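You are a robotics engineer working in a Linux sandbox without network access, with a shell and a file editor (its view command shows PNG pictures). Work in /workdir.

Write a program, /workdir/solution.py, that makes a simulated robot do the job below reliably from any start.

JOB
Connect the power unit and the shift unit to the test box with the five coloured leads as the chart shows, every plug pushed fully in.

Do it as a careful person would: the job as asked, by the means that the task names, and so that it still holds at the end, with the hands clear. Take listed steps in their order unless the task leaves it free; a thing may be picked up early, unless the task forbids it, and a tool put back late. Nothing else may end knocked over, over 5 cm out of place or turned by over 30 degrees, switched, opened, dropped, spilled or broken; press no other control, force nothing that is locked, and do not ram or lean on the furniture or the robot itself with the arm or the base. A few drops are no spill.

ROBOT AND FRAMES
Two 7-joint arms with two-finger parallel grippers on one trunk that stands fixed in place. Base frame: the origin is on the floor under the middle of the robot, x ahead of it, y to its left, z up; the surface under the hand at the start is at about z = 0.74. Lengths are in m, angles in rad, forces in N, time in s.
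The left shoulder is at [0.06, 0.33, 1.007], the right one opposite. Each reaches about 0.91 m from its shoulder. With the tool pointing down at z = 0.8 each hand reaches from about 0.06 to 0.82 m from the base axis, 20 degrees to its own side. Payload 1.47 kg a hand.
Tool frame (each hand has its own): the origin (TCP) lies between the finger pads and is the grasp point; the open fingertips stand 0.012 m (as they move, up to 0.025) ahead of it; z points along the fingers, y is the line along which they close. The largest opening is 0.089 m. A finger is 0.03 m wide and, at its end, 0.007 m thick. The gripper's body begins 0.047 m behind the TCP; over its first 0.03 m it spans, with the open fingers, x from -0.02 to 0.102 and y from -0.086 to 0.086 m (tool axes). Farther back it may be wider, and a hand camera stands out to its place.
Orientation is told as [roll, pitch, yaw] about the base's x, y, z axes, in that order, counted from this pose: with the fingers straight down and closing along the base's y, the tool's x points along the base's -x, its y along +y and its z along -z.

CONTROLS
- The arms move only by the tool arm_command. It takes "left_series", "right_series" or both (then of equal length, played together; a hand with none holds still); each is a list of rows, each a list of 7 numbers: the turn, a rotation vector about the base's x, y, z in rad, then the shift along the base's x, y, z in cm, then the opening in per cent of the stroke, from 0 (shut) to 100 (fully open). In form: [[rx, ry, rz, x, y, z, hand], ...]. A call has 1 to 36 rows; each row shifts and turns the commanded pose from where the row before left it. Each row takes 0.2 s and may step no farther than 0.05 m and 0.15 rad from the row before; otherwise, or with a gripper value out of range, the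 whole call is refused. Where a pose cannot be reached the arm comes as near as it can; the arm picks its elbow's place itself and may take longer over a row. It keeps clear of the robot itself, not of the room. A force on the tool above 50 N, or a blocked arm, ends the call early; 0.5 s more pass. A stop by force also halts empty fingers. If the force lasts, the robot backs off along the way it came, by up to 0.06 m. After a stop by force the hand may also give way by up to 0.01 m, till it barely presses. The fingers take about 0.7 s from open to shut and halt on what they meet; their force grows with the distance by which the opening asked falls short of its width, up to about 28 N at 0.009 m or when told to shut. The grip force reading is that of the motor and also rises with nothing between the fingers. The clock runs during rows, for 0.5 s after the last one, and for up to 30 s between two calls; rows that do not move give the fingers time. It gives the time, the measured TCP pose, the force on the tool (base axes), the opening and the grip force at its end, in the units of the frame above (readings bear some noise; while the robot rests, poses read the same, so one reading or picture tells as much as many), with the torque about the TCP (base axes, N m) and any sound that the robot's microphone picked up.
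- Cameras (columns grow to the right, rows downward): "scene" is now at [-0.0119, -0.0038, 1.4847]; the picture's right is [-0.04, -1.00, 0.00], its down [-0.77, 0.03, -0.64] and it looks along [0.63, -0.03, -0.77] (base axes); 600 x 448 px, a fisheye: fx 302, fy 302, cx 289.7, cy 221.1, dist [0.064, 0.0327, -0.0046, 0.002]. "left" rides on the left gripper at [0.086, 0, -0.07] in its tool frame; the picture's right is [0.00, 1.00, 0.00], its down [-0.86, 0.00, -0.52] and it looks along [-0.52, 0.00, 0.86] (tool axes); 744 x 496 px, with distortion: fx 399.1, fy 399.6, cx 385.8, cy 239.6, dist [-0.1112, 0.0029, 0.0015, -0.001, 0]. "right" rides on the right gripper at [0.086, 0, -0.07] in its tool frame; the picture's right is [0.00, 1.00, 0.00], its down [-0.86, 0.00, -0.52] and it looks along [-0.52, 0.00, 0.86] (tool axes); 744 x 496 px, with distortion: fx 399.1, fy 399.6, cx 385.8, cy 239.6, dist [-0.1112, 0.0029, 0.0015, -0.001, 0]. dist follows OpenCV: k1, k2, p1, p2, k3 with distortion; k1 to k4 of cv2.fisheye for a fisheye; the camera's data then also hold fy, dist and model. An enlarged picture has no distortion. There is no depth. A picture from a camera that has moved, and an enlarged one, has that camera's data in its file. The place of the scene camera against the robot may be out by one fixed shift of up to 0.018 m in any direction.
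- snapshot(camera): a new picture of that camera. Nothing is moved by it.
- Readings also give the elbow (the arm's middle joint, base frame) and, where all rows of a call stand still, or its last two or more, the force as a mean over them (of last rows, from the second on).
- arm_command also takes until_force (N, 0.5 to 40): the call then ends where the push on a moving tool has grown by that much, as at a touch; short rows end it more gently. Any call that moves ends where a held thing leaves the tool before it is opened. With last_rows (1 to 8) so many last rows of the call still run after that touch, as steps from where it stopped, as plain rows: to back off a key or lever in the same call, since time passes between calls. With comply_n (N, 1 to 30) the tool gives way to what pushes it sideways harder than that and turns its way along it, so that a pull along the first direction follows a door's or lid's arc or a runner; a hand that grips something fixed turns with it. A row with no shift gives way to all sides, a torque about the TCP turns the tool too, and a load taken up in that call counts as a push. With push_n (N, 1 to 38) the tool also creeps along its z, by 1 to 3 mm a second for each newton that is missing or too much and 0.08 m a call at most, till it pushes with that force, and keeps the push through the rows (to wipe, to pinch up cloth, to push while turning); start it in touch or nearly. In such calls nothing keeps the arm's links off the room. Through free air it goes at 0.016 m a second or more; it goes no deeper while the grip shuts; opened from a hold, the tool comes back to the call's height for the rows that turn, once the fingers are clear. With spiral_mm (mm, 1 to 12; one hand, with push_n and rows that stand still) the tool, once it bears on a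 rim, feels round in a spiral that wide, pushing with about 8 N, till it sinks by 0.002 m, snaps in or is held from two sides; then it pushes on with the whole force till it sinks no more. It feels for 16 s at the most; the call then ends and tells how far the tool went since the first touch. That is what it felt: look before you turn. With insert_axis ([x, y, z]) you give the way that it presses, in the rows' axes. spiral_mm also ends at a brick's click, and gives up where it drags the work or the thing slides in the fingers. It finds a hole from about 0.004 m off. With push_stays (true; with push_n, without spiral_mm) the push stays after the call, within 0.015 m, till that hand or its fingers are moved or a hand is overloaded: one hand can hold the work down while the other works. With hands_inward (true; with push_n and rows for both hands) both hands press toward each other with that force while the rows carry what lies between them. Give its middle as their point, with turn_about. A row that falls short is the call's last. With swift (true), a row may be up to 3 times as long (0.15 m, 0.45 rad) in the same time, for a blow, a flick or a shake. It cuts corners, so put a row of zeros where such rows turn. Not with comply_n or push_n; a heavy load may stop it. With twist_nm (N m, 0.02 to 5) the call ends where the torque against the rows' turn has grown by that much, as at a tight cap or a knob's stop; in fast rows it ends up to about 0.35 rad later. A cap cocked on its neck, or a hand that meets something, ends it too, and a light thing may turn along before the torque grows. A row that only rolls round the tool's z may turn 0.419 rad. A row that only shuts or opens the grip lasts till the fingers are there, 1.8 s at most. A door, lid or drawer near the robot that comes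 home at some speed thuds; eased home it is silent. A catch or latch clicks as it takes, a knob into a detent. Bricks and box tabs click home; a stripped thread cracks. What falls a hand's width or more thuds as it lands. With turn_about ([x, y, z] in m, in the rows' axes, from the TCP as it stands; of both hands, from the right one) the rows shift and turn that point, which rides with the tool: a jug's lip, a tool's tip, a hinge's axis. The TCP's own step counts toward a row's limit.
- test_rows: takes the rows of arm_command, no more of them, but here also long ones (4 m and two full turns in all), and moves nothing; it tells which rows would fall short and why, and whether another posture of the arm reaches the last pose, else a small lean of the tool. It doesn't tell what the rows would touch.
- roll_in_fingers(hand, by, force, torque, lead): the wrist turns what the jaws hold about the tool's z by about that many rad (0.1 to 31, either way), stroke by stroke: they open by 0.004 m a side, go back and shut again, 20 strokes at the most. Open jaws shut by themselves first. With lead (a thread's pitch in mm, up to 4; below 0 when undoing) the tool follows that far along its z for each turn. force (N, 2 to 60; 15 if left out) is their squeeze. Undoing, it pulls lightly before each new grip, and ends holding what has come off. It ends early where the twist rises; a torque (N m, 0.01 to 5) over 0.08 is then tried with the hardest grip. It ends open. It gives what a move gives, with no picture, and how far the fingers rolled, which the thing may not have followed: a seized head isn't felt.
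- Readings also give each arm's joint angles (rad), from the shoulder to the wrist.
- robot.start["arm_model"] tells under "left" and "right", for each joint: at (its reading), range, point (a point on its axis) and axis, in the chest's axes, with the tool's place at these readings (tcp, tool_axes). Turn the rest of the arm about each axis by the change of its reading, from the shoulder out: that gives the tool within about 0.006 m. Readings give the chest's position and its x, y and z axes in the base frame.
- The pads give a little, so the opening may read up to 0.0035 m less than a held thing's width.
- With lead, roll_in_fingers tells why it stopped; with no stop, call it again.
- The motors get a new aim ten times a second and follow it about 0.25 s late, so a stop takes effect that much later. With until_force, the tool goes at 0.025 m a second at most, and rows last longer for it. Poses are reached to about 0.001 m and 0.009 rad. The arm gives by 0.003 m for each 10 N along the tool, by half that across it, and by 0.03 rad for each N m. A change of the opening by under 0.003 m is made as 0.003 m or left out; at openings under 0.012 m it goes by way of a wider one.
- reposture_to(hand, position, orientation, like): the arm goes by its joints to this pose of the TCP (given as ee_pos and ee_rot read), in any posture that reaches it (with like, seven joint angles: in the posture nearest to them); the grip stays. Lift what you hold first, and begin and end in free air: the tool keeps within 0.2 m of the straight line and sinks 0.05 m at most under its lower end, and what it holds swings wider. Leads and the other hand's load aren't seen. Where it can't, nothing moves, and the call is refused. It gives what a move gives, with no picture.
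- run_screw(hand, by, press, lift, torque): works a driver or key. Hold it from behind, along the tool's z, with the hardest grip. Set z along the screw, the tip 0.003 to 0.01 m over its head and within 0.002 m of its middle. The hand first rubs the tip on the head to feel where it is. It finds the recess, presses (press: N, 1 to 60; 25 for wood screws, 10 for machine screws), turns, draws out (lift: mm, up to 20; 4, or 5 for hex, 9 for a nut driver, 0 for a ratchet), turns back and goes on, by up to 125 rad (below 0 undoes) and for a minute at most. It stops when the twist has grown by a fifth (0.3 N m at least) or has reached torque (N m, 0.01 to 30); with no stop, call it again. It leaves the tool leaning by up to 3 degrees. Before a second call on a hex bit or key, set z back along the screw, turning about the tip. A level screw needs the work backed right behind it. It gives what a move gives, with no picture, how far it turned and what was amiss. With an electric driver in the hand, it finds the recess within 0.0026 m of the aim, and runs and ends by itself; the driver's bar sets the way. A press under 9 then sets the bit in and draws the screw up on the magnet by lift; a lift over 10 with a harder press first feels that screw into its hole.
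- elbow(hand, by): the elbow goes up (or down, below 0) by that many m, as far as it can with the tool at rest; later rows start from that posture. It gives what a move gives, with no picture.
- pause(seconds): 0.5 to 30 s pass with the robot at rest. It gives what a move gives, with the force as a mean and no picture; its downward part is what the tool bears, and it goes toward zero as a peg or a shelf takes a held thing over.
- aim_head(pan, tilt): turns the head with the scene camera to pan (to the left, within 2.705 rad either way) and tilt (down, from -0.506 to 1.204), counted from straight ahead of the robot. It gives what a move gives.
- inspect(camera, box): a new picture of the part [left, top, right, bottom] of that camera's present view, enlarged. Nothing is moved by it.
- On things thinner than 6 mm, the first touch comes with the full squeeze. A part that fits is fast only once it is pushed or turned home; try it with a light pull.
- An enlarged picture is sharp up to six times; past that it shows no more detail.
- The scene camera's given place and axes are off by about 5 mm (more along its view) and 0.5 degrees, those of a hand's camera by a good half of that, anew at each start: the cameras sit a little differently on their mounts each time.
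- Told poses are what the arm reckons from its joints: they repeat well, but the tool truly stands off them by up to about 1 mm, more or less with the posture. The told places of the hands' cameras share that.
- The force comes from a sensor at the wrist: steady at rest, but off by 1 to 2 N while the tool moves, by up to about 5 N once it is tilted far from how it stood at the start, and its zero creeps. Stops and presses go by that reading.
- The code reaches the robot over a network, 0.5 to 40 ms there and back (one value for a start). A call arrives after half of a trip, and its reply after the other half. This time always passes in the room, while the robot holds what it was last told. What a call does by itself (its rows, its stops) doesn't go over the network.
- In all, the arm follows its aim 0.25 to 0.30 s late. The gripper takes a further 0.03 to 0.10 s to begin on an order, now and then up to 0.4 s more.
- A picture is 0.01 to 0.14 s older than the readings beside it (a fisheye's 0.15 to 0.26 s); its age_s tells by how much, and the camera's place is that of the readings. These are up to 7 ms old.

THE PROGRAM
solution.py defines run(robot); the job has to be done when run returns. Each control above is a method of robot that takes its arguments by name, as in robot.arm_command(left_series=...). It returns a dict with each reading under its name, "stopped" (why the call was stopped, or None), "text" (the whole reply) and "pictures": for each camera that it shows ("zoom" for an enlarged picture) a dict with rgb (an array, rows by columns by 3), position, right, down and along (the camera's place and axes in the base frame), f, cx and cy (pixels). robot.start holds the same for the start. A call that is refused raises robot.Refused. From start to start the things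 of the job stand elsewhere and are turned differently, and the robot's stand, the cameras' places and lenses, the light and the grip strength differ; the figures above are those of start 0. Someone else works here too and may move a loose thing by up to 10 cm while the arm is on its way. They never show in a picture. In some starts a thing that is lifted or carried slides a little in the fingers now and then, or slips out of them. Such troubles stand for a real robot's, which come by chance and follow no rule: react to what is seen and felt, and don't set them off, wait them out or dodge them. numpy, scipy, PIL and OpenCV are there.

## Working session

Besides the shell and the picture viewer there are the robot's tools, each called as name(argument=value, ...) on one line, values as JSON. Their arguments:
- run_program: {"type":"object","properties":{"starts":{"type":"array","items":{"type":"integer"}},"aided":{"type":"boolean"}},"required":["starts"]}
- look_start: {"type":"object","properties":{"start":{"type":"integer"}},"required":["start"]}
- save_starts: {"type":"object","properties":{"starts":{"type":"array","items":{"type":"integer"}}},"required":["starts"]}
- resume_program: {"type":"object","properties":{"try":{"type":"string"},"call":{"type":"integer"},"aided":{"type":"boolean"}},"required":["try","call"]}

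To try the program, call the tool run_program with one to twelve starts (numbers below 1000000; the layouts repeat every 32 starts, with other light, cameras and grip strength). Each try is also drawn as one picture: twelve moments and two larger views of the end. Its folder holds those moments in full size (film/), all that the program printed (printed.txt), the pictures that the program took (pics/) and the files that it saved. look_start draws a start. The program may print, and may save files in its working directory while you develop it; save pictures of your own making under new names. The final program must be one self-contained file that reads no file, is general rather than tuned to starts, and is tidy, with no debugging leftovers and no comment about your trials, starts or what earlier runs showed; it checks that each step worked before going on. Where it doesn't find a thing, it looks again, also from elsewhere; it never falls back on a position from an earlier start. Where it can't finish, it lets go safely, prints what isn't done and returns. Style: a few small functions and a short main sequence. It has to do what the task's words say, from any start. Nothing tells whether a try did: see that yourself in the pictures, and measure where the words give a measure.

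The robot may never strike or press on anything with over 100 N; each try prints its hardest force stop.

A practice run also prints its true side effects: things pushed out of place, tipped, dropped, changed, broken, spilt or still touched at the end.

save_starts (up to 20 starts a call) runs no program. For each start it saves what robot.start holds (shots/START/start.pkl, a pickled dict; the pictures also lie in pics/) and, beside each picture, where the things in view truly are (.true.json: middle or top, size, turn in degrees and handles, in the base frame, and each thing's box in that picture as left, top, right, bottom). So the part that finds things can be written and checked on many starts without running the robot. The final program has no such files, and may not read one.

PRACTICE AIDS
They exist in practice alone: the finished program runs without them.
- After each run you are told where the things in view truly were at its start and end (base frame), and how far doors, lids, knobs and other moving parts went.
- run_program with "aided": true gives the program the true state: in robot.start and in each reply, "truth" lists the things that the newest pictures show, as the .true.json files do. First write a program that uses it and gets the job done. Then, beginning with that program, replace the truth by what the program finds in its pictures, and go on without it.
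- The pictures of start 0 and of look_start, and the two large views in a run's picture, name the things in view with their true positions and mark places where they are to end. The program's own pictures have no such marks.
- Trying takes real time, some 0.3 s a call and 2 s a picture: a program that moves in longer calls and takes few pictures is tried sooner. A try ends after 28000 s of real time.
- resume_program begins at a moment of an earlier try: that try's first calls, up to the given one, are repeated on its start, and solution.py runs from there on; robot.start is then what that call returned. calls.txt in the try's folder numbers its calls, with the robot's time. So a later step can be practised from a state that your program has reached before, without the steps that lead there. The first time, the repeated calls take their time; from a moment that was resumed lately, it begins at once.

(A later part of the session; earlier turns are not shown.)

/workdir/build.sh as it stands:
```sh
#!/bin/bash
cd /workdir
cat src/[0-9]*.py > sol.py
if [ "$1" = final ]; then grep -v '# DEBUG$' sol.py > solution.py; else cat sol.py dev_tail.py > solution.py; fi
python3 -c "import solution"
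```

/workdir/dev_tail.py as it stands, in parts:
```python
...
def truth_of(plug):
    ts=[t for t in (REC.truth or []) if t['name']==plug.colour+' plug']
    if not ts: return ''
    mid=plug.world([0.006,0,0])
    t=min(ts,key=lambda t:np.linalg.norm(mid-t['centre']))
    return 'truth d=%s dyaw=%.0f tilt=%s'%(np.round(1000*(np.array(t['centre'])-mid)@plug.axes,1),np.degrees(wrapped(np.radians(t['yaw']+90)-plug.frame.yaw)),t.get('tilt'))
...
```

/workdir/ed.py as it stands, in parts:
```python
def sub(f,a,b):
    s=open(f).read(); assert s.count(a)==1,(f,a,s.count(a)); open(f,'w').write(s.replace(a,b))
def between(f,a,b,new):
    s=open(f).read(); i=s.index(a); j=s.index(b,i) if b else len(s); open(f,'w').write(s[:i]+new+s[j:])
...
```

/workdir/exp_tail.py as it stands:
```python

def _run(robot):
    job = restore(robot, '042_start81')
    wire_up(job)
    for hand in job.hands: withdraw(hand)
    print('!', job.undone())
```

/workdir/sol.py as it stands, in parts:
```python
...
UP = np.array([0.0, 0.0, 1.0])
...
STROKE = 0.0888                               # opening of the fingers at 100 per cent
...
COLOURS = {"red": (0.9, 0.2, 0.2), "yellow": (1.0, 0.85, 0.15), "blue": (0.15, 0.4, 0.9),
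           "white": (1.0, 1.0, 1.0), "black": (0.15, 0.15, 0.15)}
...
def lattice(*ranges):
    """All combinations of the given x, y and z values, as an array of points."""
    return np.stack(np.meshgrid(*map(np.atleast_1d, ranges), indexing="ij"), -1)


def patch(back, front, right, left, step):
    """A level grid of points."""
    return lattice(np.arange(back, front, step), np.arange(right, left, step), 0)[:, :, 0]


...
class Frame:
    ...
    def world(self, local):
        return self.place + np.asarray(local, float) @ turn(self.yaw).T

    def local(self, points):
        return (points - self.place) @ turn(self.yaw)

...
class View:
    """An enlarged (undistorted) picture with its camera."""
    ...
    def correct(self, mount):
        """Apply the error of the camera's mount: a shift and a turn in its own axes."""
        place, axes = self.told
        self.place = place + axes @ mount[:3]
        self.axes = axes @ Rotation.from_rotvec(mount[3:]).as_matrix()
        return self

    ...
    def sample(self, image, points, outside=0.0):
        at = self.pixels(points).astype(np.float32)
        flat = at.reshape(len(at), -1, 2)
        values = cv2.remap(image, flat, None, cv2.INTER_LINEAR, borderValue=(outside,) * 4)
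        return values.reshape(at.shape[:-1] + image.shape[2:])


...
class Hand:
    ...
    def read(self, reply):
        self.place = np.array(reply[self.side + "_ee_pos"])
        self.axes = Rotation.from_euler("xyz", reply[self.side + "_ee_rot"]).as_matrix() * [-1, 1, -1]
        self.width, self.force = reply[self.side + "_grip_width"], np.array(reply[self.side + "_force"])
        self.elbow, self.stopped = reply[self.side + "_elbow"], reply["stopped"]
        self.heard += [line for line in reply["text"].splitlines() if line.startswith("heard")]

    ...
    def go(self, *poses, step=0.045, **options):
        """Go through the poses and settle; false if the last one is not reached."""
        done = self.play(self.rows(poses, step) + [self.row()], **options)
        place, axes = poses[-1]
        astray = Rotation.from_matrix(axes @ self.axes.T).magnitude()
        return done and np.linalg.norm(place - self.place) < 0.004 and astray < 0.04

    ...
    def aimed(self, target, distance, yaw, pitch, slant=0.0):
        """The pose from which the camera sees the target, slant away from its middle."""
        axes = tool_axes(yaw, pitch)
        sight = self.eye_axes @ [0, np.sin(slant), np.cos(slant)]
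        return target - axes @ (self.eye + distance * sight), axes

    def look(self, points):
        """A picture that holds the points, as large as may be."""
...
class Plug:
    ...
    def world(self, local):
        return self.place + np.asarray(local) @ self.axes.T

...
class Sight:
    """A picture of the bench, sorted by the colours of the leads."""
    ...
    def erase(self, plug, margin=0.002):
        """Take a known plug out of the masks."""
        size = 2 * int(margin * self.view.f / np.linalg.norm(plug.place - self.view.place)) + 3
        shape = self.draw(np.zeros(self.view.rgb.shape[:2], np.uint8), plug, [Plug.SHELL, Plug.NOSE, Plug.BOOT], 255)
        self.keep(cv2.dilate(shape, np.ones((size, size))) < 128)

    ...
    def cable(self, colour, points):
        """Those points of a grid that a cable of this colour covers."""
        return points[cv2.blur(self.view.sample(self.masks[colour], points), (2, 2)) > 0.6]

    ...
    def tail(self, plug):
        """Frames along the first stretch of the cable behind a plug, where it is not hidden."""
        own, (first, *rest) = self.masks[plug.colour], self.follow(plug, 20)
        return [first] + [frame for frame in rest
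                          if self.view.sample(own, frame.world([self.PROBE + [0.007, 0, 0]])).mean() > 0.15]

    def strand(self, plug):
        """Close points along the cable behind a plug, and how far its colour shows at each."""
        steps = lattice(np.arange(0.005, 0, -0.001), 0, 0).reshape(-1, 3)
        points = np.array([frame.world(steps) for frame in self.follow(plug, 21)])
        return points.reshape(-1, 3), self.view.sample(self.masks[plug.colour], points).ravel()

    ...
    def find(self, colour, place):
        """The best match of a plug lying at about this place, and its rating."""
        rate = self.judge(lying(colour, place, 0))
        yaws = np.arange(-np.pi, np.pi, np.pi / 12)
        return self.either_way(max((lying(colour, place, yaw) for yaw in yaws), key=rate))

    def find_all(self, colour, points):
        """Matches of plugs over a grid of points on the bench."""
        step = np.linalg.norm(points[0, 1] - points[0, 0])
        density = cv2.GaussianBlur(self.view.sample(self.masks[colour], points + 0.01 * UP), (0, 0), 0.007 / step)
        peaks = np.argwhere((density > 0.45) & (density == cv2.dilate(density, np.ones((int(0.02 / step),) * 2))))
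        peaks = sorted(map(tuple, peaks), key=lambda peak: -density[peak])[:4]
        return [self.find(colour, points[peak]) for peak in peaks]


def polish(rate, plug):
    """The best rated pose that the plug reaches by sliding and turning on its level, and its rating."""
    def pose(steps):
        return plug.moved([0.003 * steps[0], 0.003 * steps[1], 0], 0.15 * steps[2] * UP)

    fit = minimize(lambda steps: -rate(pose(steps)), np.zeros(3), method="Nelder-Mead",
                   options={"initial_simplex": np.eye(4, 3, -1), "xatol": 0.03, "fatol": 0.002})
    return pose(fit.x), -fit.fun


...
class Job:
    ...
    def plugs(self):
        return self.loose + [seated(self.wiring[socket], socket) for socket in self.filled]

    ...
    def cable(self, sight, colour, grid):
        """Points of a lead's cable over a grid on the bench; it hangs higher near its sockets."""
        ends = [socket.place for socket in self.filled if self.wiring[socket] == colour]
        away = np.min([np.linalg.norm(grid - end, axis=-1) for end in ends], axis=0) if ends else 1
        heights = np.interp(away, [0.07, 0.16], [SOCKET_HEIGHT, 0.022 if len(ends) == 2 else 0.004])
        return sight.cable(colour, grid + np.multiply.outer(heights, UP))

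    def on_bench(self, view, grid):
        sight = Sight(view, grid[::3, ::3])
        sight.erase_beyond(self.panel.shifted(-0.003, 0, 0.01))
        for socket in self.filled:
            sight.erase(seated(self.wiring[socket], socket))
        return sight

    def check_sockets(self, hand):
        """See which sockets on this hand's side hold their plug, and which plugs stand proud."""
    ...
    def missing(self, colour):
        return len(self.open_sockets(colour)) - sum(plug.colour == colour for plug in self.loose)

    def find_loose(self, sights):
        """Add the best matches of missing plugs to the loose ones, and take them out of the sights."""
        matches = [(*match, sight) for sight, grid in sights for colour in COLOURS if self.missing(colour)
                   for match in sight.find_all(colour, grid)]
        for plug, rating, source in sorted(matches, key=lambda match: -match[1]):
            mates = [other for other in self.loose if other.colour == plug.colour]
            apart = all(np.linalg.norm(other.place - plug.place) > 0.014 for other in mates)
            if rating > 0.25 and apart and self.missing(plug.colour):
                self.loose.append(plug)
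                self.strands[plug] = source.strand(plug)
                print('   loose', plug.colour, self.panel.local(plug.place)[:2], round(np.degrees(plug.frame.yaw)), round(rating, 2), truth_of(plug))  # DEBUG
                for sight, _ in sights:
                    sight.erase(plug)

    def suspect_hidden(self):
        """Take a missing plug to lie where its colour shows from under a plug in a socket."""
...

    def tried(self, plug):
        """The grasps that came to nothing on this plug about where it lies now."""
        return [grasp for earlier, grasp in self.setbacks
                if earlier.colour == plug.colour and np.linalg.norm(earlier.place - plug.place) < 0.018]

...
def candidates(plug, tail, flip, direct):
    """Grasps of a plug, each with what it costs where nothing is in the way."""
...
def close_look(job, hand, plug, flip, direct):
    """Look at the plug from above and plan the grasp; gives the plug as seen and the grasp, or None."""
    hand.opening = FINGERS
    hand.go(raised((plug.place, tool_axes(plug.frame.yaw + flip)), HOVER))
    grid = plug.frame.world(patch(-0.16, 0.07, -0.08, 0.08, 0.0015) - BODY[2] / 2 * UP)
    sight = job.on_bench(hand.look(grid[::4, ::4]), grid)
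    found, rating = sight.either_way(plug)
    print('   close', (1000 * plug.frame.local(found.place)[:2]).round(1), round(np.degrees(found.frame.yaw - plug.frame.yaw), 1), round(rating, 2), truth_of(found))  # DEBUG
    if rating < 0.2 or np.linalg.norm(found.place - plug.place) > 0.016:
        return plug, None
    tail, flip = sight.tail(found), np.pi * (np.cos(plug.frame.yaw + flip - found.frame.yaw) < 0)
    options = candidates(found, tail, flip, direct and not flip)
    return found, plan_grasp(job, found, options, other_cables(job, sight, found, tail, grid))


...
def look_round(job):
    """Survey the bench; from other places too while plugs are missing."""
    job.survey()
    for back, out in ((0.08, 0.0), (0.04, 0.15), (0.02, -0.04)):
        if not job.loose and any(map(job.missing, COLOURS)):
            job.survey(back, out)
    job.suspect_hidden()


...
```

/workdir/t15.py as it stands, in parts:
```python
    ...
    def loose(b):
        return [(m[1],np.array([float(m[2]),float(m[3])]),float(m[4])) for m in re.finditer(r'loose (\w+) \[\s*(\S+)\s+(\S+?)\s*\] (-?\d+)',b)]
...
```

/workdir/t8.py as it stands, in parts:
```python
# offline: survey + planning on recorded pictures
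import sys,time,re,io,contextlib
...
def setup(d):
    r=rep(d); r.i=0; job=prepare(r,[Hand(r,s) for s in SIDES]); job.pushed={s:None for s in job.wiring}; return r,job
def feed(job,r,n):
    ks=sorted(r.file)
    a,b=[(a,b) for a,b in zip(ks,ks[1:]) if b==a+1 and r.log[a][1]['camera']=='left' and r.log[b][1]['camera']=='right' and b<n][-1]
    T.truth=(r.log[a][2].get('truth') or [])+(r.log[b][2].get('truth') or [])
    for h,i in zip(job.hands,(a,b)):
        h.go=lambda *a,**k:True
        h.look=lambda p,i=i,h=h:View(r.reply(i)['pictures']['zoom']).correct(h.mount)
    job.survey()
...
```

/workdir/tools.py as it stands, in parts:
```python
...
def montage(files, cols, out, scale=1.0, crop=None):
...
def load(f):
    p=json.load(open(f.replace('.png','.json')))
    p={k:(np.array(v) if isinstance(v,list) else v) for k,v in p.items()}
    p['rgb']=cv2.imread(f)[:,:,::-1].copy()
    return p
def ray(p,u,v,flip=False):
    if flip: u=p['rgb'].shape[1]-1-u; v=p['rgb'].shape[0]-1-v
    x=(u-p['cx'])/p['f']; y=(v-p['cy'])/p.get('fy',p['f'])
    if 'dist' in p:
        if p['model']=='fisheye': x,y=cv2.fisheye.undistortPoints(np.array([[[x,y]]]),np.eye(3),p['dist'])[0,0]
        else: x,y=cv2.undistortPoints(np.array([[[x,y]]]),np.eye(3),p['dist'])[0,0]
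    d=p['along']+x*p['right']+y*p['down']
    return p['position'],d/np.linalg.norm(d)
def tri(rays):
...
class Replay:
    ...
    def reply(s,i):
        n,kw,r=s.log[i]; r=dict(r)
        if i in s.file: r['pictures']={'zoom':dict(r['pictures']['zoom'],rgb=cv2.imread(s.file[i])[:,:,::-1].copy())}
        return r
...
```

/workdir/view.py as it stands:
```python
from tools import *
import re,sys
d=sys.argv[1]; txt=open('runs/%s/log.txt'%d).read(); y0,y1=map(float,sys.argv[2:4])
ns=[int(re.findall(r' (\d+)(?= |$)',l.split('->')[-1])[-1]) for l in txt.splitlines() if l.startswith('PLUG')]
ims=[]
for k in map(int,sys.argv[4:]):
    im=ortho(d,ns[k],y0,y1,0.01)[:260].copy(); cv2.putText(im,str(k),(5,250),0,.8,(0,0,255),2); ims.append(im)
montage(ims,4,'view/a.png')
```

View /workdir/view/a.png

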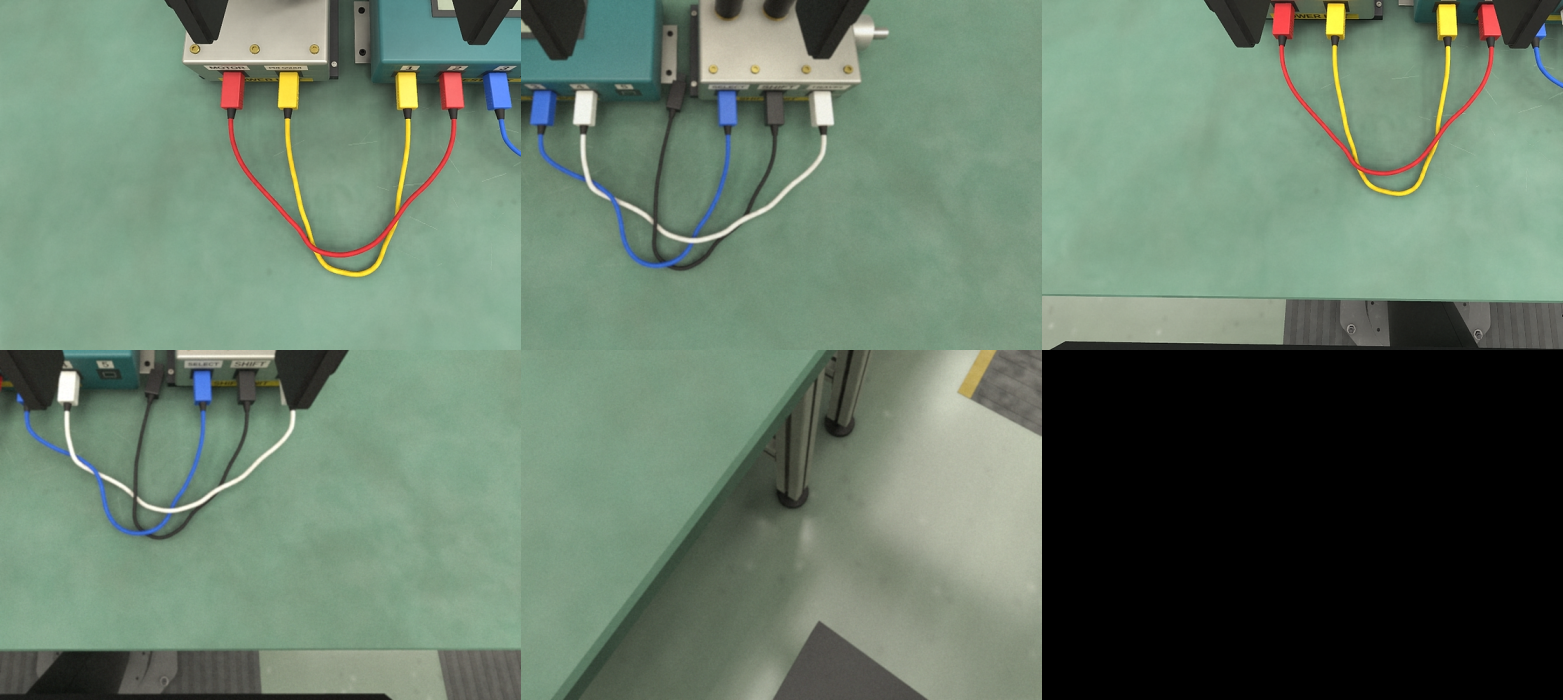

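```bash
cd /workdir && cat > /tmp/v.py <<'E'
from t8 import *
d='044_start113'
r,job=setup(d)
for i in (311,312,315,316):
    v=View(r.reply(i)['pictures']['zoom']).correct(job.hands[r.log[i][1]['camera']=='right'].mount)
    xs=np.arange(-0.36,-0.2,0.005)
    p=job.panel.world(lattice(xs,[0.1 if r.log[i][1]['camera']=='left' else -0.2],0)[:,:,0])
    print(i,[(round(x,3),int(g)) for x,g in zip(xs,v.sample(v.rgb,p)[:,0,1])][::1])
print(job.panel.place)
import glob,json
for f in sorted(glob.glob('shots/*/pics/*scene*.true.json'))[:3]:
    print(f,[ (t['name'],t.get('size'),t.get('centre') or t.get('top')) for t in json.load(open(f)) if 'plug' not in t['name'] and 'lead' not in t['name']][:12])
E
PYTHONPATH=.:$PYTHONPATH python3 /tmp/v.py 2>&1 | sed 's/np.float64//g' | cut -c1-900; ls shots | tr '\n' ' '
```

```text
311 [((-0.36), 0), ((-0.355), 0), ((-0.35), 0), ((-0.345), 0), ((-0.34), 0), ((-0.335), 0), ((-0.33), 0), ((-0.325), 0), ((-0.32), 0), ((-0.315), 0), ((-0.31), 0), ((-0.305), 0), ((-0.3), 0), ((-0.295), 0), ((-0.29), 0), ((-0.285), 0), ((-0.28), 0), ((-0.275), 0), ((-0.27), 0), ((-0.265), 0), ((-0.26), 0), ((-0.255), 170), ((-0.25), 171), ((-0.245), 171), ((-0.24), 173), ((-0.235), 173), ((-0.23), 174), ((-0.225), 175), ((-0.22), 175), ((-0.215), 176), ((-0.21), 175), ((-0.205), 176)]
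312 [((-0.36), 0), ((-0.355), 0), ((-0.35), 0), ((-0.345), 0), ((-0.34), 0), ((-0.335), 0), ((-0.33), 0), ((-0.325), 0), ((-0.32), 0), ((-0.315), 0), ((-0.31), 0), ((-0.305), 0), ((-0.3), 0), ((-0.295), 0), ((-0.29), 0), ((-0.285), 0), ((-0.28), 0), ((-0.275), 0), ((-0.27), 0), ((-0.265), 0), ((-0.26), 0), ((-0.255), 0), ((-0.25), 150), ((-0.245), 150), ((-0.24), 146), ((-0.235), 146), ((-0.23), 144), ((-0.225), 144), ((-0.22), 147), ((-0.215), 146), ((-0.21), 148), ((-0.205), 146)]
315 [((-0.36), 0), ((-0.355), 0), ((-0.35), 0), ((-0.345), 0), ((-0.34), 0), ((-0.335), 0), ((-0.33), 34), ((-0.325), 26), ((-0.32), 29), ((-0.315), 30), ((-0.31), 33), ((-0.305), 34), ((-0.3), 36), ((-0.295), 35), ((-0.29), 158), ((-0.285), 180), ((-0.28), 179), ((-0.275), 181), ((-0.27), 178), ((-0.265), 177), ((-0.26), 177), ((-0.255), 178), ((-0.25), 177), ((-0.245), 175), ((-0.24), 178), ((-0.235), 179), ((-0.23), 179), ((-0.225), 180), ((-0.22), 181), ((-0.215), 182), ((-0.21), 181), ((-0.205), 181)]
316 [((-0.36), 0), ((-0.355), 0), ((-0.35), 0), ((-0.345), 0), ((-0.34), 0), ((-0.335), 25), ((-0.33), 57), ((-0.325), 84), ((-0.32), 79), ((-0.315), 80), ((-0.31), 80), ((-0.305), 79), ((-0.3), 80), ((-0.295), 81), ((-0.29), 145), ((-0.285), 156), ((-0.28), 158), ((-0.275), 165), ((-0.27), 159), ((-0.265), 163), ((-0.26), 166), ((-0.255), 159), ((-0.25), 161), ((-0.245), 158), ((-0.24), 161), ((-0.235), 161), ((-0.23), 159), ((-0.225), 159), ((-0.22), 160), ((-0.215), 162), ((-0.21), 161), ((-0.205), 155)]
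[ 0.525 -0.05   0.74 ]
Traceback (most recent call last):
  File "/tmp/v.py", line 12, in <module>
    print(f,[ (t['name'],t.get('size'),t.get('centre') or t.get('top')) for t in json.load(open(f)) if 'plug' not in t['name'] and 'lead' not in t['name']][:12])
                                                                                                                     ~^^^^^^^^
TypeError: string indices must be integers, not 'str'
0 1 10 11 12 13 14 15 16 17 18 19 2 3 4 5 6 7 8 9 
```

```bash
cd /workdir && cat > /tmp/v.py <<'E'
from tools import *
import cv2
for s in range(20):
    f='shots/%d/pics/000_scene.png'%s
    p=load(f); t=json.load(open(f.replace('.png','.true.json')))
    things=t['things'] if isinstance(t,dict) and 'things' in t else t
    xs=np.arange(0.05,0.5,0.002); P=np.c_[xs,0*xs+0.0,0*xs+0.74]
    L=(P-p['position'])@np.c_[p['right'],p['down'],p['along']]
    uv=cv2.fisheye.distortPoints((L[:,:2]/L[:,2:])[None],np.array([[p['f'],0,p['cx']],[0,p.get('fy',p['f']),p['cy']],[0,0,1.]]),np.array(p['dist'],float))[0]
    ok=(uv[:,1]<447)
    c=p['rgb'][uv[ok,1].astype(int),uv[ok,0].astype(int)].astype(float); g=(np.log(c+4)@[-1,2,-1]>0.25)
    pl=[k for k in things if 'plug' in k['name']]
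    print(s,'edge',xs[ok][g][0].round(3),'plugs x',min(k['centre'][0] for k in pl),max(k['centre'][0] for k in pl), [ (k['name'],k.get('centre') or k.get('top')) for k in things if 'box' in k['name']][:1])
E
PYTHONPATH=.:$PYTHONPATH python3 /tmp/v.py 2>&1 | cut -c1-200
```

```text
0 edge 0.176 plugs x 0.377 0.42 []
1 edge 0.172 plugs x 0.379 0.442 []
2 edge 0.158 plugs x 0.422 0.506 []
3 edge 0.152 plugs x 0.438 0.506 []
4 edge 0.18 plugs x 0.368 0.457 []
5 edge 0.178 plugs x 0.45 0.533 []
6 edge 0.166 plugs x 0.373 0.499 []
7 edge 0.164 plugs x 0.353 0.42 []
8 edge 0.156 plugs x 0.358 0.43 []
9 edge 0.176 plugs x 0.376 0.443 []
10 edge 0.158 plugs x 0.344 0.418 []
11 edge 0.158 plugs x 0.358 0.436 []
12 edge 0.17 plugs x 0.428 0.482 []
13 edge 0.174 plugs x 0.373 0.451 []
14 edge 0.178 plugs x 0.468 0.538 []
15 edge 0.172 plugs x 0.345 0.413 []
16 edge 0.158 plugs x 0.375 0.455 []
17 edge 0.182 plugs x 0.434 0.504 []
18 edge 0.162 plugs x 0.41 0.474 []
19 edge 0.166 plugs x 0.335 0.451 []
```

```bash
cd /workdir && cat > /tmp/v.py <<'E'
from tools import *
montage(['shots/%d/pics/000_scene.png'%s for s in (0,5,17,10,14,3)],3,'view/a.png',0.9)
E
PYTHONPATH=.:$PYTHONPATH python3 /tmp/v.py
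```

```text
(no output)
```

View /workdir/view/a.png

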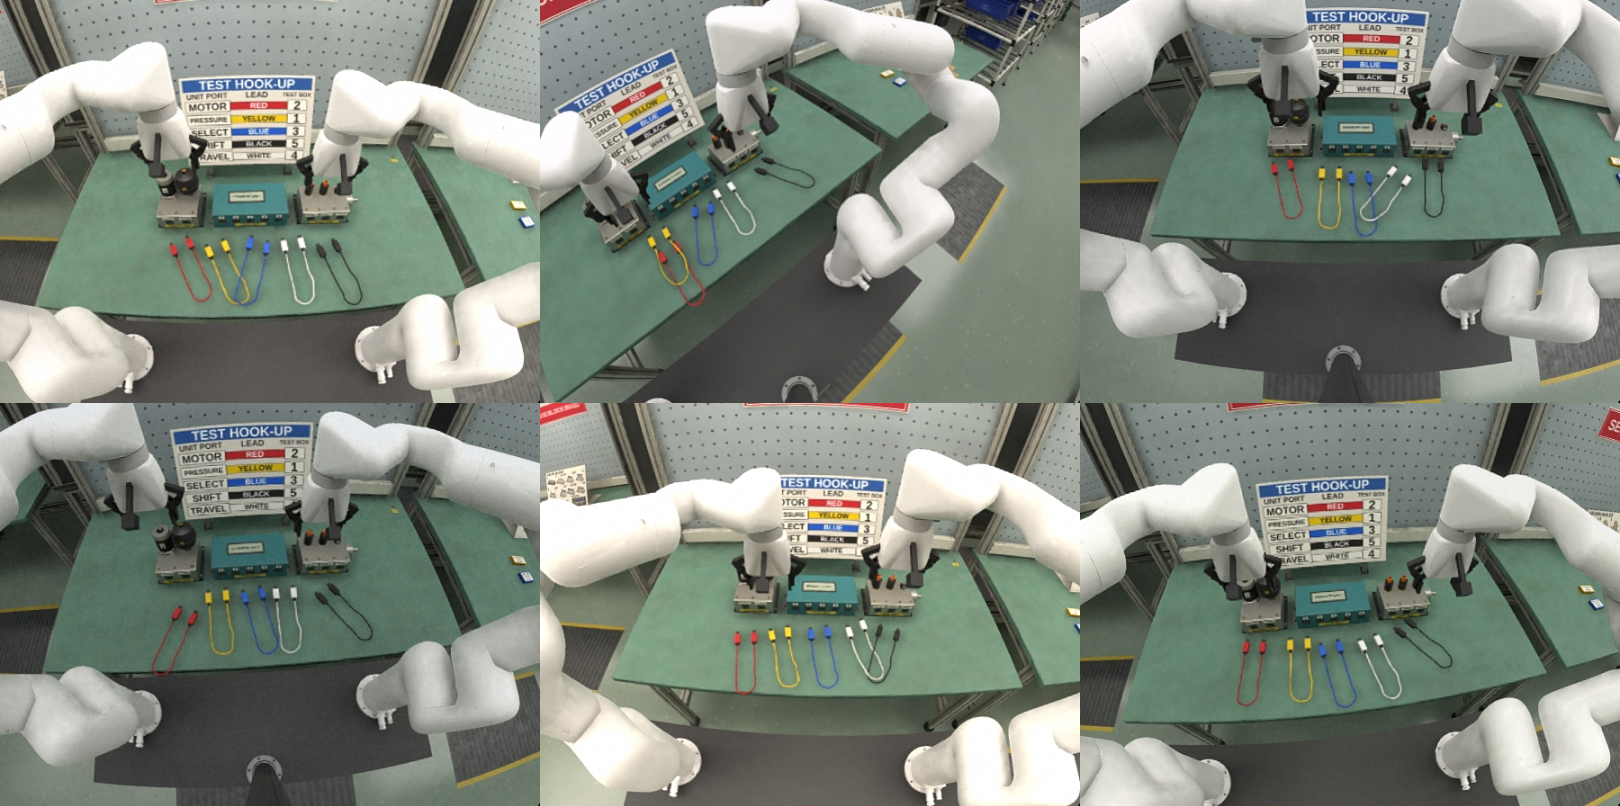

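```bash
cd /workdir && cat > /tmp/v.py <<'E'
from t8 import *
d='044_start113'
r,job=setup(d)
keep=[]
ob=job.on_bench
job.on_bench=lambda v,g:(keep.append((ob(v,g),g)),keep[-1][0])[1]
with contextlib.redirect_stdout(io.StringIO()): feed(job,r,314)
s,g=keep[1]
print([ (job.panel.local(p.place),round(q,2)) for p,q in s.find_all('black',g)])
p,q=s.find('black',np.array([0.524,-0.191,0.74])); print(job.panel.local(p.place),np.degrees(p.frame.yaw),q,len(s.tail(p)))
den=cv2.GaussianBlur(s.view.sample(s.masks['black'], g + 0.01 * UP), (0, 0), 3.5)
print(den[-6:,70:90].round(2))
pts=job.panel.local(job.cables['black']); print(pts[pts[:,0]>-0.04].round(3)[::3])
im=np.hstack([s.view.rgb[::-1,::-1,::-1],np.repeat(255*s.masks['black'][::-1,::-1,None],3,2)]).astype(np.uint8)
cv2.imwrite('view/a.png',im)
E
PYTHONPATH=.:$PYTHONPATH python3 /tmp/v.py 2>&1 | cut -c1-200
```

```text
[]
[ 0.008 -0.139  0.007] -12.339691770436845 0.193521186709404 21
[[0.05 0.07 0.11 0.15 0.19 0.22 0.24 0.25 0.24 0.21 0.17 0.13 0.09 0.06 0.04 0.02 0.01 0.01 0.   0.  ]
 [0.05 0.08 0.11 0.16 0.2  0.24 0.27 0.28 0.27 0.24 0.2  0.15 0.11 0.08 0.05 0.03 0.02 0.01 0.   0.  ]
 [0.05 0.08 0.12 0.17 0.22 0.26 0.29 0.3  0.3  0.27 0.22 0.18 0.13 0.09 0.06 0.03 0.02 0.01 0.   0.  ]
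 [0.05 0.08 0.12 0.17 0.23 0.28 0.31 0.33 0.32 0.29 0.25 0.19 0.14 0.1  0.06 0.04 0.02 0.01 0.01 0.  ]
 [0.05 0.08 0.13 0.18 0.23 0.29 0.32 0.34 0.34 0.31 0.26 0.21 0.15 0.11 0.07 0.04 0.02 0.01 0.01 0.  ]
 [0.05 0.08 0.13 0.18 0.24 0.29 0.33 0.35 0.34 0.31 0.27 0.21 0.16 0.11 0.07 0.04 0.02 0.01 0.01 0.  ]]
[[-0.014  0.05   0.004]
 [-0.036 -0.132  0.018]
 [-0.03  -0.134  0.02 ]
 [-0.024 -0.134  0.02 ]
 [-0.022 -0.136  0.021]
 [-0.02  -0.138  0.022]
 [-0.018 -0.138  0.022]
 [-0.016 -0.136  0.022]
 [-0.016 -0.142  0.024]
 [-0.014 -0.134  0.021]
 [-0.014 -0.14   0.023]
 [-0.014 -0.146  0.026]]
```

View /workdir/view/a.png

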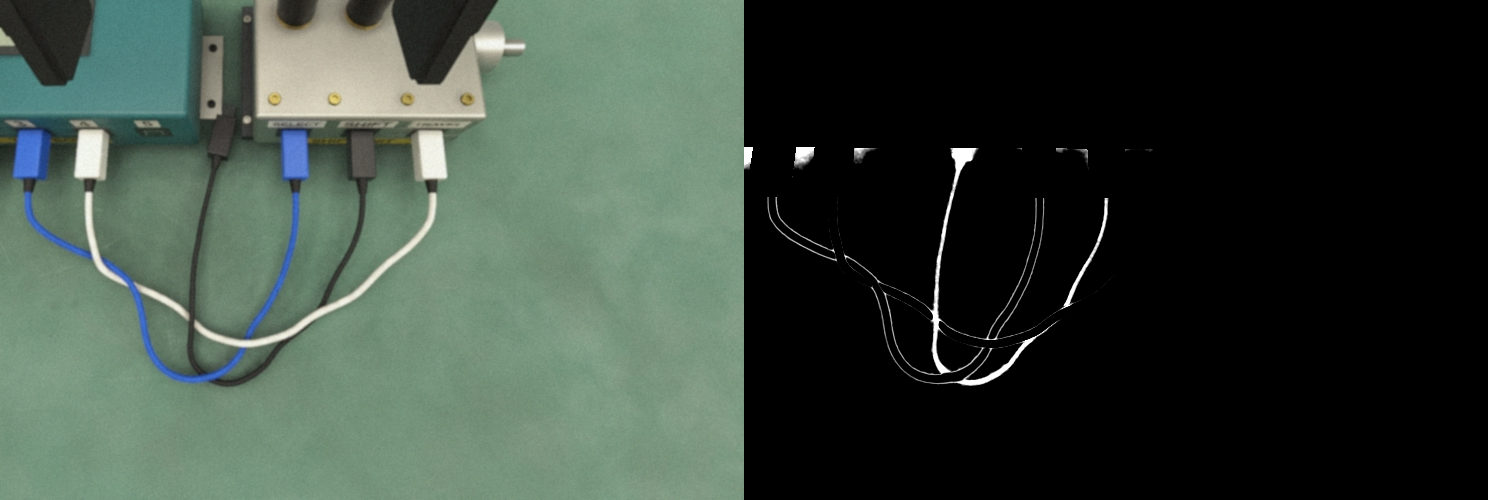

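```bash
cd /workdir && cat > /tmp/e.py <<'E'
from ed import *
between(P,'    def find_all(self, colour, points):','def polish(','''    def find_shown(self, colour, points):
        """Good matches of plugs over a grid of points on the bench."""
        step = np.linalg.norm(points[0, 1] - points[0, 0])
        density = cv2.GaussianBlur(self.view.sample(self.masks[colour], points + 0.01 * UP), (0, 0), 0.007 / step)
        peaks = np.argwhere((density > 0.45) & (density == cv2.dilate(density, np.ones((int(0.02 / step),) * 2))))
        peaks = sorted(map(tuple, peaks), key=lambda peak: -density[peak])[:4]
        matches = [self.find(colour, points[peak]) for peak in peaks]
        return [(plug, rating) for plug, rating in matches if rating > 0.25]

    def find_hidden(self, colour, points):
        """Matches of plugs that show little but a cable, which runs in under the sockets or between the boxes."""
        ends = self.cable(colour, points[-16:] + 0.004 * UP)
        ends = ends[np.unique(np.round(ends / 0.015), axis=0, return_index=True)[1]][:12]
        matches = [self.find(colour, end + [0.02, 0, 0]) for end in ends]
        return [(plug, rating) for plug, rating in matches if rating > 0.03 and len(self.tail(plug)) > 5]


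''')
between(L,'    def find_loose(self, sights):','    def tried(self, plug):','''    def find_loose(self, sights, search, apart):
        """Add the best matches of missing plugs to the loose ones, and take them out of the sights."""
        matches = [(*match, sight) for sight, grid in sights for colour in filter(self.missing, COLOURS)
                   for match in search(sight, colour, grid)]
        for plug, rating, source in sorted(matches, key=lambda match: -match[1]):
            gaps = [np.linalg.norm(other.place - plug.place) for other in self.plugs() if other.colour == plug.colour]
            if self.missing(plug.colour) and min(gaps, default=1) > apart:
                self.loose.append(plug)
                self.strands[plug] = source.strand(plug)
                print('   loose' if apart < 0.02 else '   ghost', plug.colour, self.panel.local(plug.place)[:2], round(np.degrees(plug.frame.yaw)), round(rating, 2), truth_of(plug))  # DEBUG
                for sight, _ in sights:
                    sight.erase(plug)

    def survey(self, higher=0.0, out=0.0):
        """Look at sockets, plugs and cables, with each hand above its half of the bench."""
        sights = []
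        for hand in sorted(self.hands, key=lambda hand: hand.sign * hand.place[1]):   # the inner one makes room
            hand.opening = STROKE
            middle = self.panel.world([-0.01, (0.16 + out) * hand.sign, 0])
            hand.go(hand.aimed(middle, 0.34 + higher, self.panel.yaw, 0.3))
        for hand in self.hands if not (higher or out) else ():
            self.check_sockets(hand)
        for hand in self.hands:
            grid = self.panel.world(patch(-0.274, -0.012, -0.02, 0.56, 0.002) * [1, hand.sign, 1])
            sights.append((self.on_bench(hand.look(grid[::5, ::5]), grid), grid))
        self.loose, self.strands = [], {}
        for _ in range(2):                    # two plugs that touch are found one after the other
            self.find_loose(sights, Sight.find_shown, 0.014)
        self.find_loose(sights, Sight.find_hidden, 0.05)
        self.cables = {colour: np.vstack([self.cable(sight, colour, grid) for sight, grid in sights])
                       for colour in COLOURS}

''')
sub(H,'''    if rating < 0.2 or np.linalg.norm(found.place - plug.place) > 0.016:''','''    if np.linalg.norm(found.place - plug.place) > 0.016:''')
sub(H,'''    options = candidates(found, tail, flip, direct and not flip)
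''','''    options = [(cost, grasp) for cost, grasp in candidates(found, tail, flip, direct and not flip)
               if rating > 0.2 or grasp.use == "drag"]
''')
sub(M,'''    for back, out in ((0.08, 0.0), (0.04, 0.15), (0.02, -0.04)):
        if not job.loose and any(map(job.missing, COLOURS)):
            job.survey(back, out)
    job.suspect_hidden()
''','''    for higher, out in ((0.07, 0.0), (0.03, 0.15), (0.0, -0.04)):
        if not job.loose and any(map(job.missing, COLOURS)):
            job.survey(higher, out)
''')
E
cat ed.py; PYTHONPATH=.:$PYTHONPATH python3 /tmp/e.py && ./build.sh && awk 'length>120 && !/DEBUG/' sol.py; grep -n "find_all\|suspect_hidden" sol.py; grep -l ghost runs/*/log.txt | tr '\n' ' '
```

```text
def sub(f,a,b):
    s=open(f).read(); assert s.count(a)==1,(f,a,s.count(a)); open(f,'w').write(s.replace(a,b))
def between(f,a,b,new):
    s=open(f).read(); i=s.index(a); j=s.index(b,i) if b else len(s); open(f,'w').write(s[:i]+new+s[j:])
B,PA,C,P,L,H,M=('src/%s.py'%n for n in ('10_base','20_panel','30_chart','40_plugs','50_plan','60_hands','90_main'))
runs/036_start82/log.txt runs/041_start81/log.txt runs/042_start81/log.txt runs/044_start113/log.txt 
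```

```bash
cd /workdir && cat > t24.py <<'E'
from t8 import *
from multiprocessing import Pool
def one(d):
    out=[]
    r,job=setup(d)
    txt=open('runs/%s/log.txt'%d).read()
    ns=[int(re.findall(r' (\d+)(?= |$)',l.split('->')[-1])[-1]) for l in txt.splitlines() if l.startswith('PLUG')]
    if 'start113' in d: ns=ns[:14]+[314]
    for k,n in enumerate(ns):
        b=io.StringIO(); t=time.time()
        with contextlib.redirect_stdout(b): feed(job,r,n)
        g=[l for l in b.getvalue().splitlines() if 'ghost' in l]
        miss=[c for c in COLOURS if job.missing(c)]
        if g or miss: out.append('%s %d %d %s missing %s %.1fs'%(d,k,n,g,miss,time.time()-t))
    return out
if __name__=='__main__':
    ds=[f.split('/')[1] for a in sys.argv[1:] for f in sorted(glob.glob('runs/%s*'%a))]
    for o in Pool(4).imap(one,ds):
        for l in o: print(l)
E
nproc; time python3 t24.py 044 042 041 036_start82 2>&1 | cut -c1-220
```

```text
2
044_start113 6 164 ['   ghost white [-0.023 -0.076] -46 0.28 truth d=[-0.6 -1.8  5. ] dyaw=8 tilt=68'] missing [] 2.3s
044_start113 7 174 ['   ghost white [-0.023 -0.076] -46 0.28 truth d=[-1.  -1.7  5. ] dyaw=8 tilt=68'] missing [] 2.3s
044_start113 10 229 ['   ghost black [ 0.008 -0.139] -12 0.2 truth d=[-2.1 -0.1  1. ] dyaw=-0 tilt=85'] missing [] 2.4s
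044_start113 11 250 ['   ghost black [ 0.009 -0.139] -12 0.2 truth d=[-2.3  0.   1. ] dyaw=0 tilt=85'] missing [] 2.0s
044_start113 12 271 ['   ghost black [ 0.008 -0.139] -13 0.2 truth d=[-2.   0.1  1. ] dyaw=1 tilt=85'] missing [] 2.4s
044_start113 13 293 ['   ghost black [ 0.008 -0.139] -13 0.21 truth d=[-1.8  0.2  1. ] dyaw=1 tilt=85'] missing [] 1.4s
044_start113 14 314 ['   ghost black [ 0.009 -0.139] -12 0.2 truth d=[-2.2  0.   1. ] dyaw=0 tilt=85'] missing [] 1.5s
042_start81 4 132 ['   ghost white [-0.02 -0.08] 55 0.22 truth d=[-0.4 -0.3  1. ] dyaw=2 tilt=86'] missing [] 2.9s
042_start81 5 153 ['   ghost white [-0.02 -0.08] 55 0.22 truth d=[-0.4 -0.4  1. ] dyaw=2 tilt=86'] missing [] 2.4s
042_start81 6 163 ['   ghost white [-0.019 -0.08 ] 55 0.23 truth d=[-0.7 -0.3  1. ] dyaw=2 tilt=86'] missing [] 3.2s
042_start81 7 173 ['   ghost white [-0.019 -0.08 ] 55 0.21 truth d=[-0.5 -0.   1. ] dyaw=2 tilt=86'] missing [] 2.8s
041_start81 18 364 [] missing ['black'] 0.8s
041_start81 19 374 [] missing ['black'] 0.8s
041_start81 20 384 [] missing ['black'] 0.9s
041_start81 21 400 [] missing ['black'] 0.6s
041_start81 22 414 [] missing ['black'] 0.6s
041_start81 23 428 [] missing ['black'] 0.7s
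multiprocessing.pool.RemoteTraceback: 
"""
Traceback (most recent call last):
  File "/workdir/t24.py", line 5, in one
    r,job=setup(d)
          ~~~~~^^^
  File "/workdir/t8.py", line 10, in setup
    r=rep(d); r.i=0; job=prepare(r,[Hand(r,s) for s in SIDES]); job.pushed={s:None for s in job.wiring}; return r,job
                                    ~~~~^^^^^
  File "/workdir/solution.py", line 128, in __init__
    self.lens = lens = robot.start["pictures"][side]
                       ~~~~~~~~~~~~~~~~~~~~~~~^^^^^^
KeyError: 'left'
"""

The above exception was the direct cause of the following exception:

Traceback (most recent call last):
  File "/workdir/t24.py", line 18, in <module>
    for o in Pool(4).imap(one,ds):
             ~~~~~~~~~~~~^^^^^^^^
KeyError: 'left'
real	3m0.195s
user	5m24.398s
sys	0m8.700s
```

```bash
cd /workdir && python3 view.py 041_start81 0.06 -0.36 15 16 17 18 20 23 24 25; python3 brief.py 041 81 | cut -c1-260 | sed -n 10,26p
```

```text
18 black right [-0.035 -0.043] 0 -> -0.09 364 | close [24.4 -5.1] 20.7 0.02 d=[-131.2 -146.5 14. ] dyaw=-11 tilt=90 | check black -49.4 49.3 0.0 d=[-57.7 5.2 -34.7] dyaw=0 tilt=90 | check white 4.9 5.1 0.69 d=[-4.8 -4.5 0.3] dyaw=13 tilt=91 | ghost black [-0.0
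19 black right [-0.036 -0.042] 0 -> -0.09 374 | close [25.7 -6.1] 20.8 0.02 d=[-131.7 -146.2 14. ] dyaw=-11 tilt=90 | check black -49.4 49.3 0.0 d=[-57.7 5.2 -34.7] dyaw=0 tilt=90 | check blue -58.6 26.8 0.0 d=[-62.8 9.2 -34.9] dyaw=-41 tilt=90 | check white 4
20 unplug white 384 | park [ 0.418 -0.107 ] 0 | carry [ 0.412 -0.107 0.774 ] [ 0.412 -0.107 0.767] 0.018 | check black -49.4 49.3 0.0 d=[-57.7 5.2 -34.7] dyaw=0 tilt=90 | check blue -33.9 12.8 -0.11 d=[-62.8 9.2 -34.9] dyaw=-41 tilt=90 | check white -48.8 11.9
21 black right [-0.081 -0.235] 5 -> -0.245 400 | close [0.6 2.1] 2.0 0.88 d=[ 5. -7.5 0. ] dyaw=-7 tilt=90 | down 0.008  | check black -49.4 49.3 0.0 d=[-57.7 5.2 -34.7] dyaw=0 tilt=90 | check blue -41.8 26.5 -0.06 d=[-62.8 9.2 -34.9] dyaw=-41 tilt=90 | check 
22 black right [-0.080 -0.235] 4 -> -0.245 414 | close [2. 0.4] 0.0 0.88 d=[ 3.4 -4.7 0. ] dyaw=-4 tilt=90 | down 0.008  | check black -45.5 3.4 -0.05 d=[-58.7 -6.8 -34.7] dyaw=-4 tilt=90 | check blue -33.9 14.8 -0.11 d=[-62.8 9.2 -34.9] dyaw=-41 tilt=90 | che
23 black right [-0.084 -0.238] 9 -> -0.245 428 | close [ 6.3 -2.9] 29.4 0.75 d=[ 1.1 4.4 12. ] dyaw=-29 tilt=87 | grasp (84, -21.0, 0.0, False, 'lift') | down 0.008  | check black -59.3 66.1 0.0 d=[-59.7 4.2 -33.7] dyaw=7 tilt=86 | check blue -46.1 20.0 -0.06 
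24 black right [-0.101  -0.250] -2 -> -0.09 442 | close [24.6 -6.8] -21.3 0.64 d=[ 3.7 -2.7 0. ] dyaw=14 tilt=90 | check black -53.2 64.9 0.0 d=[-59.7 4.2 -33.7] dyaw=7 tilt=86 | check blue -33.7 14.1 -0.12 d=[-62.8 9.2 -34.9] dyaw=-41 tilt=90 | check white -4
27 unplug white 472 | park [ 0.444 -0.356] 0 | check black -48.5 43.1 -0.06 d=[-60.7 5.2 -33.7] dyaw=7 tilt=86 | check white -58.6 -12.0 0.0 d=[-59.4 -12.8 -34.6] dyaw=-11 tilt=90 | check blue -33.8 14.3 -0.11 d=[-62.8 9.2 -34.9] dyaw=-41 tilt=90 | check white
28 black right [-0.100 -0.249] -2 -> -0.09 488 | close [24.3 -6.5] -20.9 0.64 d=[ 3.9 -2.9 0. ] dyaw=15 tilt=90 | check black -48.7 42.2 -0.06 d=[-60.7 5.2 -33.7] dyaw=7 tilt=86 | check white -58.6 -12.0 0.0 d=[-59.4 -12.8 -34.6] dyaw=-11 tilt=90 | check blue 
30 black right [-0.076 -0.255] -22 -> -0.245 508 | grasp (104, 23.0, 0.0, False, 'slide') | press 0.013 True | shove [13. 38.] [12. 35.] | check black -47.8 18.3 -0.06 d=[-46.7 15.2 -34.7] dyaw=-3 tilt=90 | check white -58.6 -12.0 0.0 d=[-59.4 -11.8 -34.6] dya
31 black right [-0.064 -0.211 ] 61 -> -0.09 530 FLIP INDIRECT | close [2. 2.1] 0.7 0.87 d=[-2.2 -1.2 1. ] dyaw=-49 tilt=86 | grasp None | check black -47.8 18.5 -0.06 d=[-46.7 15.2 -34.7] dyaw=-3 tilt=90 | check white -58.6 -12.0 0.0 d=[-59.4 -11.8 -34.6] dyaw
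32 black right [-0.065 -0.210] 61 -> -0.09 544 FLIP INDIRECT | close [2.3 1.8] -0.1 0.87 d=[-2.5 -1.2 1. ] dyaw=-48 tilt=86 | grasp (107, 3.0, 0.0, False, 'slide') | press 0.013 True | shove [-62. 0.] [-62. 1.] | check black -45.6 3.1 -0.05 d=[-103.7 18.2 -34.
33 black right [-0.153 -0.218] 12 -> -0.09 562 | close [24.9 2.2] 17.4 0.6 d=[2.6 2.9 1. ] dyaw=-13 tilt=87 | check black -44.3 -3.2 -0.07 d=[-103.7 18.2 -34.7] dyaw=3 tilt=90 | check white -58.6 -12.0 0.0 d=[-59.4 -11.8 -34.6] dyaw=-13 tilt=90 | check blue -7
34 black right [-0.153 -0.218] 12 -> -0.09 572 | close [25.2 -4. ] -41.1 0.72 d=[ 9.8 -1.6 0. ] dyaw=32 tilt=90 | check white -58.6 -12.0 0.0 d=[-59.4 -11.8 -34.6] dyaw=-13 tilt=90 | check blue -71.3 35.0 0.0 d=[-57.8 17.2 -34.9] dyaw=-34 tilt=90 | check white
35 black right [-0.130 -0.206] 14 -> -0.09 582 | close [ 0.5 -0.4] 0.8 0.8 d=[0.8 0.5 1. ] dyaw=1 tilt=87 | grasp (107, 15.0, 5.0, False, 'slide') | press 0.013 True | shove [-13. 38.] [-11. 36.] | check white -58.6 -12.0 0.0 d=[-59.4 -11.8 -34.6] dyaw=-14 til
36 black right [-0.137 -0.172 ] 30 -> -0.09 600 | close [-0.3 -0.8] 0.3 0.81 d=[-0.7 -0.3 1. ] dyaw=1 tilt=87 | fit 14 0.93 -5.6 d=[ 6.8 -1.1 -57.7] dyaw=3 tilt=86 | park [ 0.386 -0.222] 30 | check black -43.0 8.6 -0.05 d=[-103.7 19.2 -34.7] dyaw=-2 tilt=90 | 
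37 black right [-0.137  -0.167] 33 -> -0.09 617 | close [ 0.2 -1.1] 0.0 0.82 d=[-1.3 -0.7 1. ] dyaw=0 tilt=86 | fit -3 1.0 0.8 d=[-1.2 0.2 0.2] dyaw=0 tilt=87 | fit -2 1.0 -0.8 d=[-1.1 -0.5 0.7] dyaw=-0 tilt=87 | pushed 22 [-2.6 -0.3 1.2] [] 0.018 it sank and 
```

View /workdir/view/a.png

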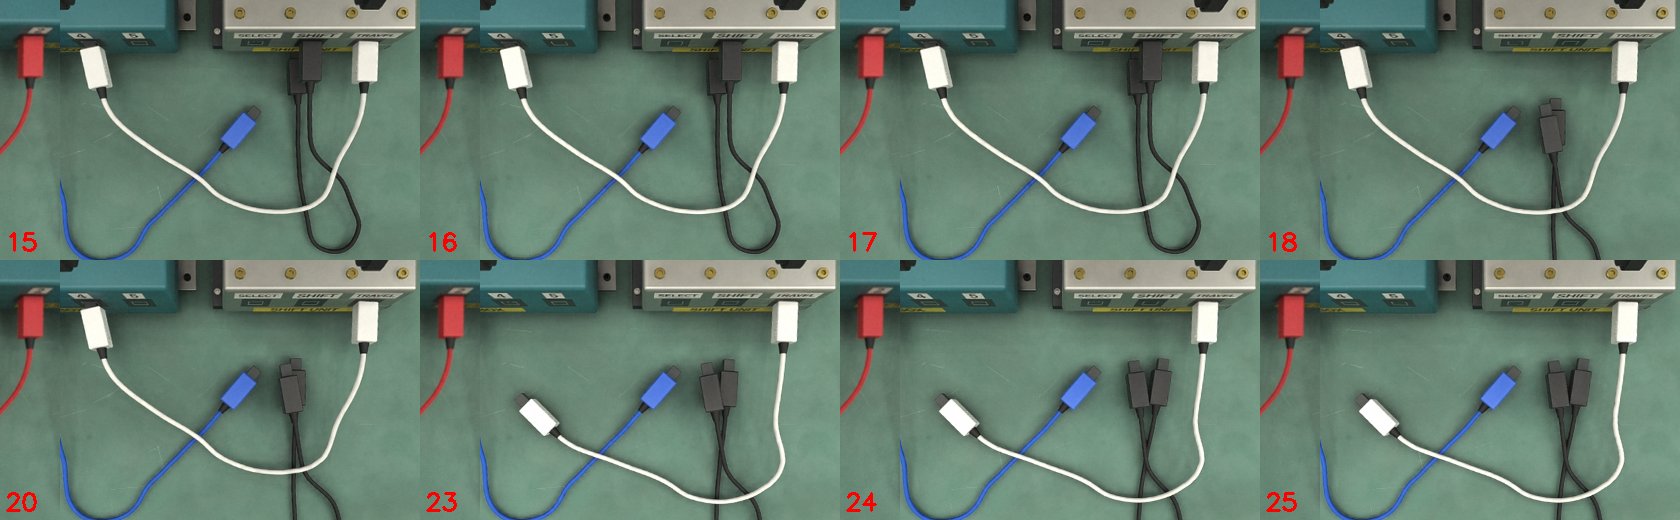

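```bash
cd /workdir && sed -i "s/042_start81/044_start113/" exp_tail.py && cat sol.py dev_tail.py exp_tail.py > solution.py
```

```text
(no output)
```

resume_program(try="044_start113", call=309, aided=true)

```text
start 113: the program ran to its end; ended at 701 s after 69 calls; force stops 0; side effects: none; picture: runs/045_start113/film.png
truly, at the start (base frame, m): red lead middle [0.375, 0.171, 0.743]; red plug middle [0.481, 0.234, 0.747], turned -72.0 degrees; red plug middle [0.497, 0.18, 0.747], turned -72.0 degrees; yellow lead middle [0.341, 0.045, 0.743]; yellow plug middle [0.461, 0.072, 0.747], turned -91.0 degrees; yellow plug middle [0.46, 0.016, 0.747], turned -91.0 degrees; blue lead middle [0.323, -0.061, 0.744]; blue plug middle [0.444, -0.08, 0.748], turned -85.0 degrees; blue plug middle [0.442, -0.024, 0.747], turned -86.0 degrees; white lead middle [0.357, -0.111, 0.744]; white plug middle [0.434, -0.205, 0.747], turned -126.0 degrees; white plug middle [0.47, -0.161, 0.747], turned -128.0 degrees; black lead middle [0.382, -0.289, 0.743]; black plug middle [0.497, -0.333, 0.747], turned -98.0 degrees; black plug middle [0.504, -0.278, 0.747], turned -98.0 degrees
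truly, at the end (base frame, m): red lead middle [0.408, 0.104, 0.768]; red plug middle [0.513, 0.213, 0.782], turned -89.0 degrees; red plug middle [0.513, -0.005, 0.782], turned -90.0 degrees; yellow lead middle [0.398, 0.097, 0.762]; yellow plug middle [0.513, 0.157, 0.782], turned -90.0 degrees; yellow plug middle [0.513, 0.04, 0.782], turned -90.0 degrees; blue lead middle [0.411, -0.161, 0.766]; blue plug middle [0.513, -0.245, 0.782], turned -90.0 degrees; blue plug middle [0.513, -0.05, 0.782], turned -89.0 degrees; white lead middle [0.417, -0.213, 0.768]; white plug middle [0.513, -0.344, 0.782], turned -91.0 degrees; white plug middle [0.513, -0.095, 0.782], turned -89.0 degrees; black lead middle [0.4, -0.214, 0.762]; black plug middle [0.513, -0.294, 0.782], turned -91.0 degrees; black plug middle [0.513, -0.14, 0.782], turned -90.0 degrees
! filled 10 setbacks 2 proud 0
! set()
```

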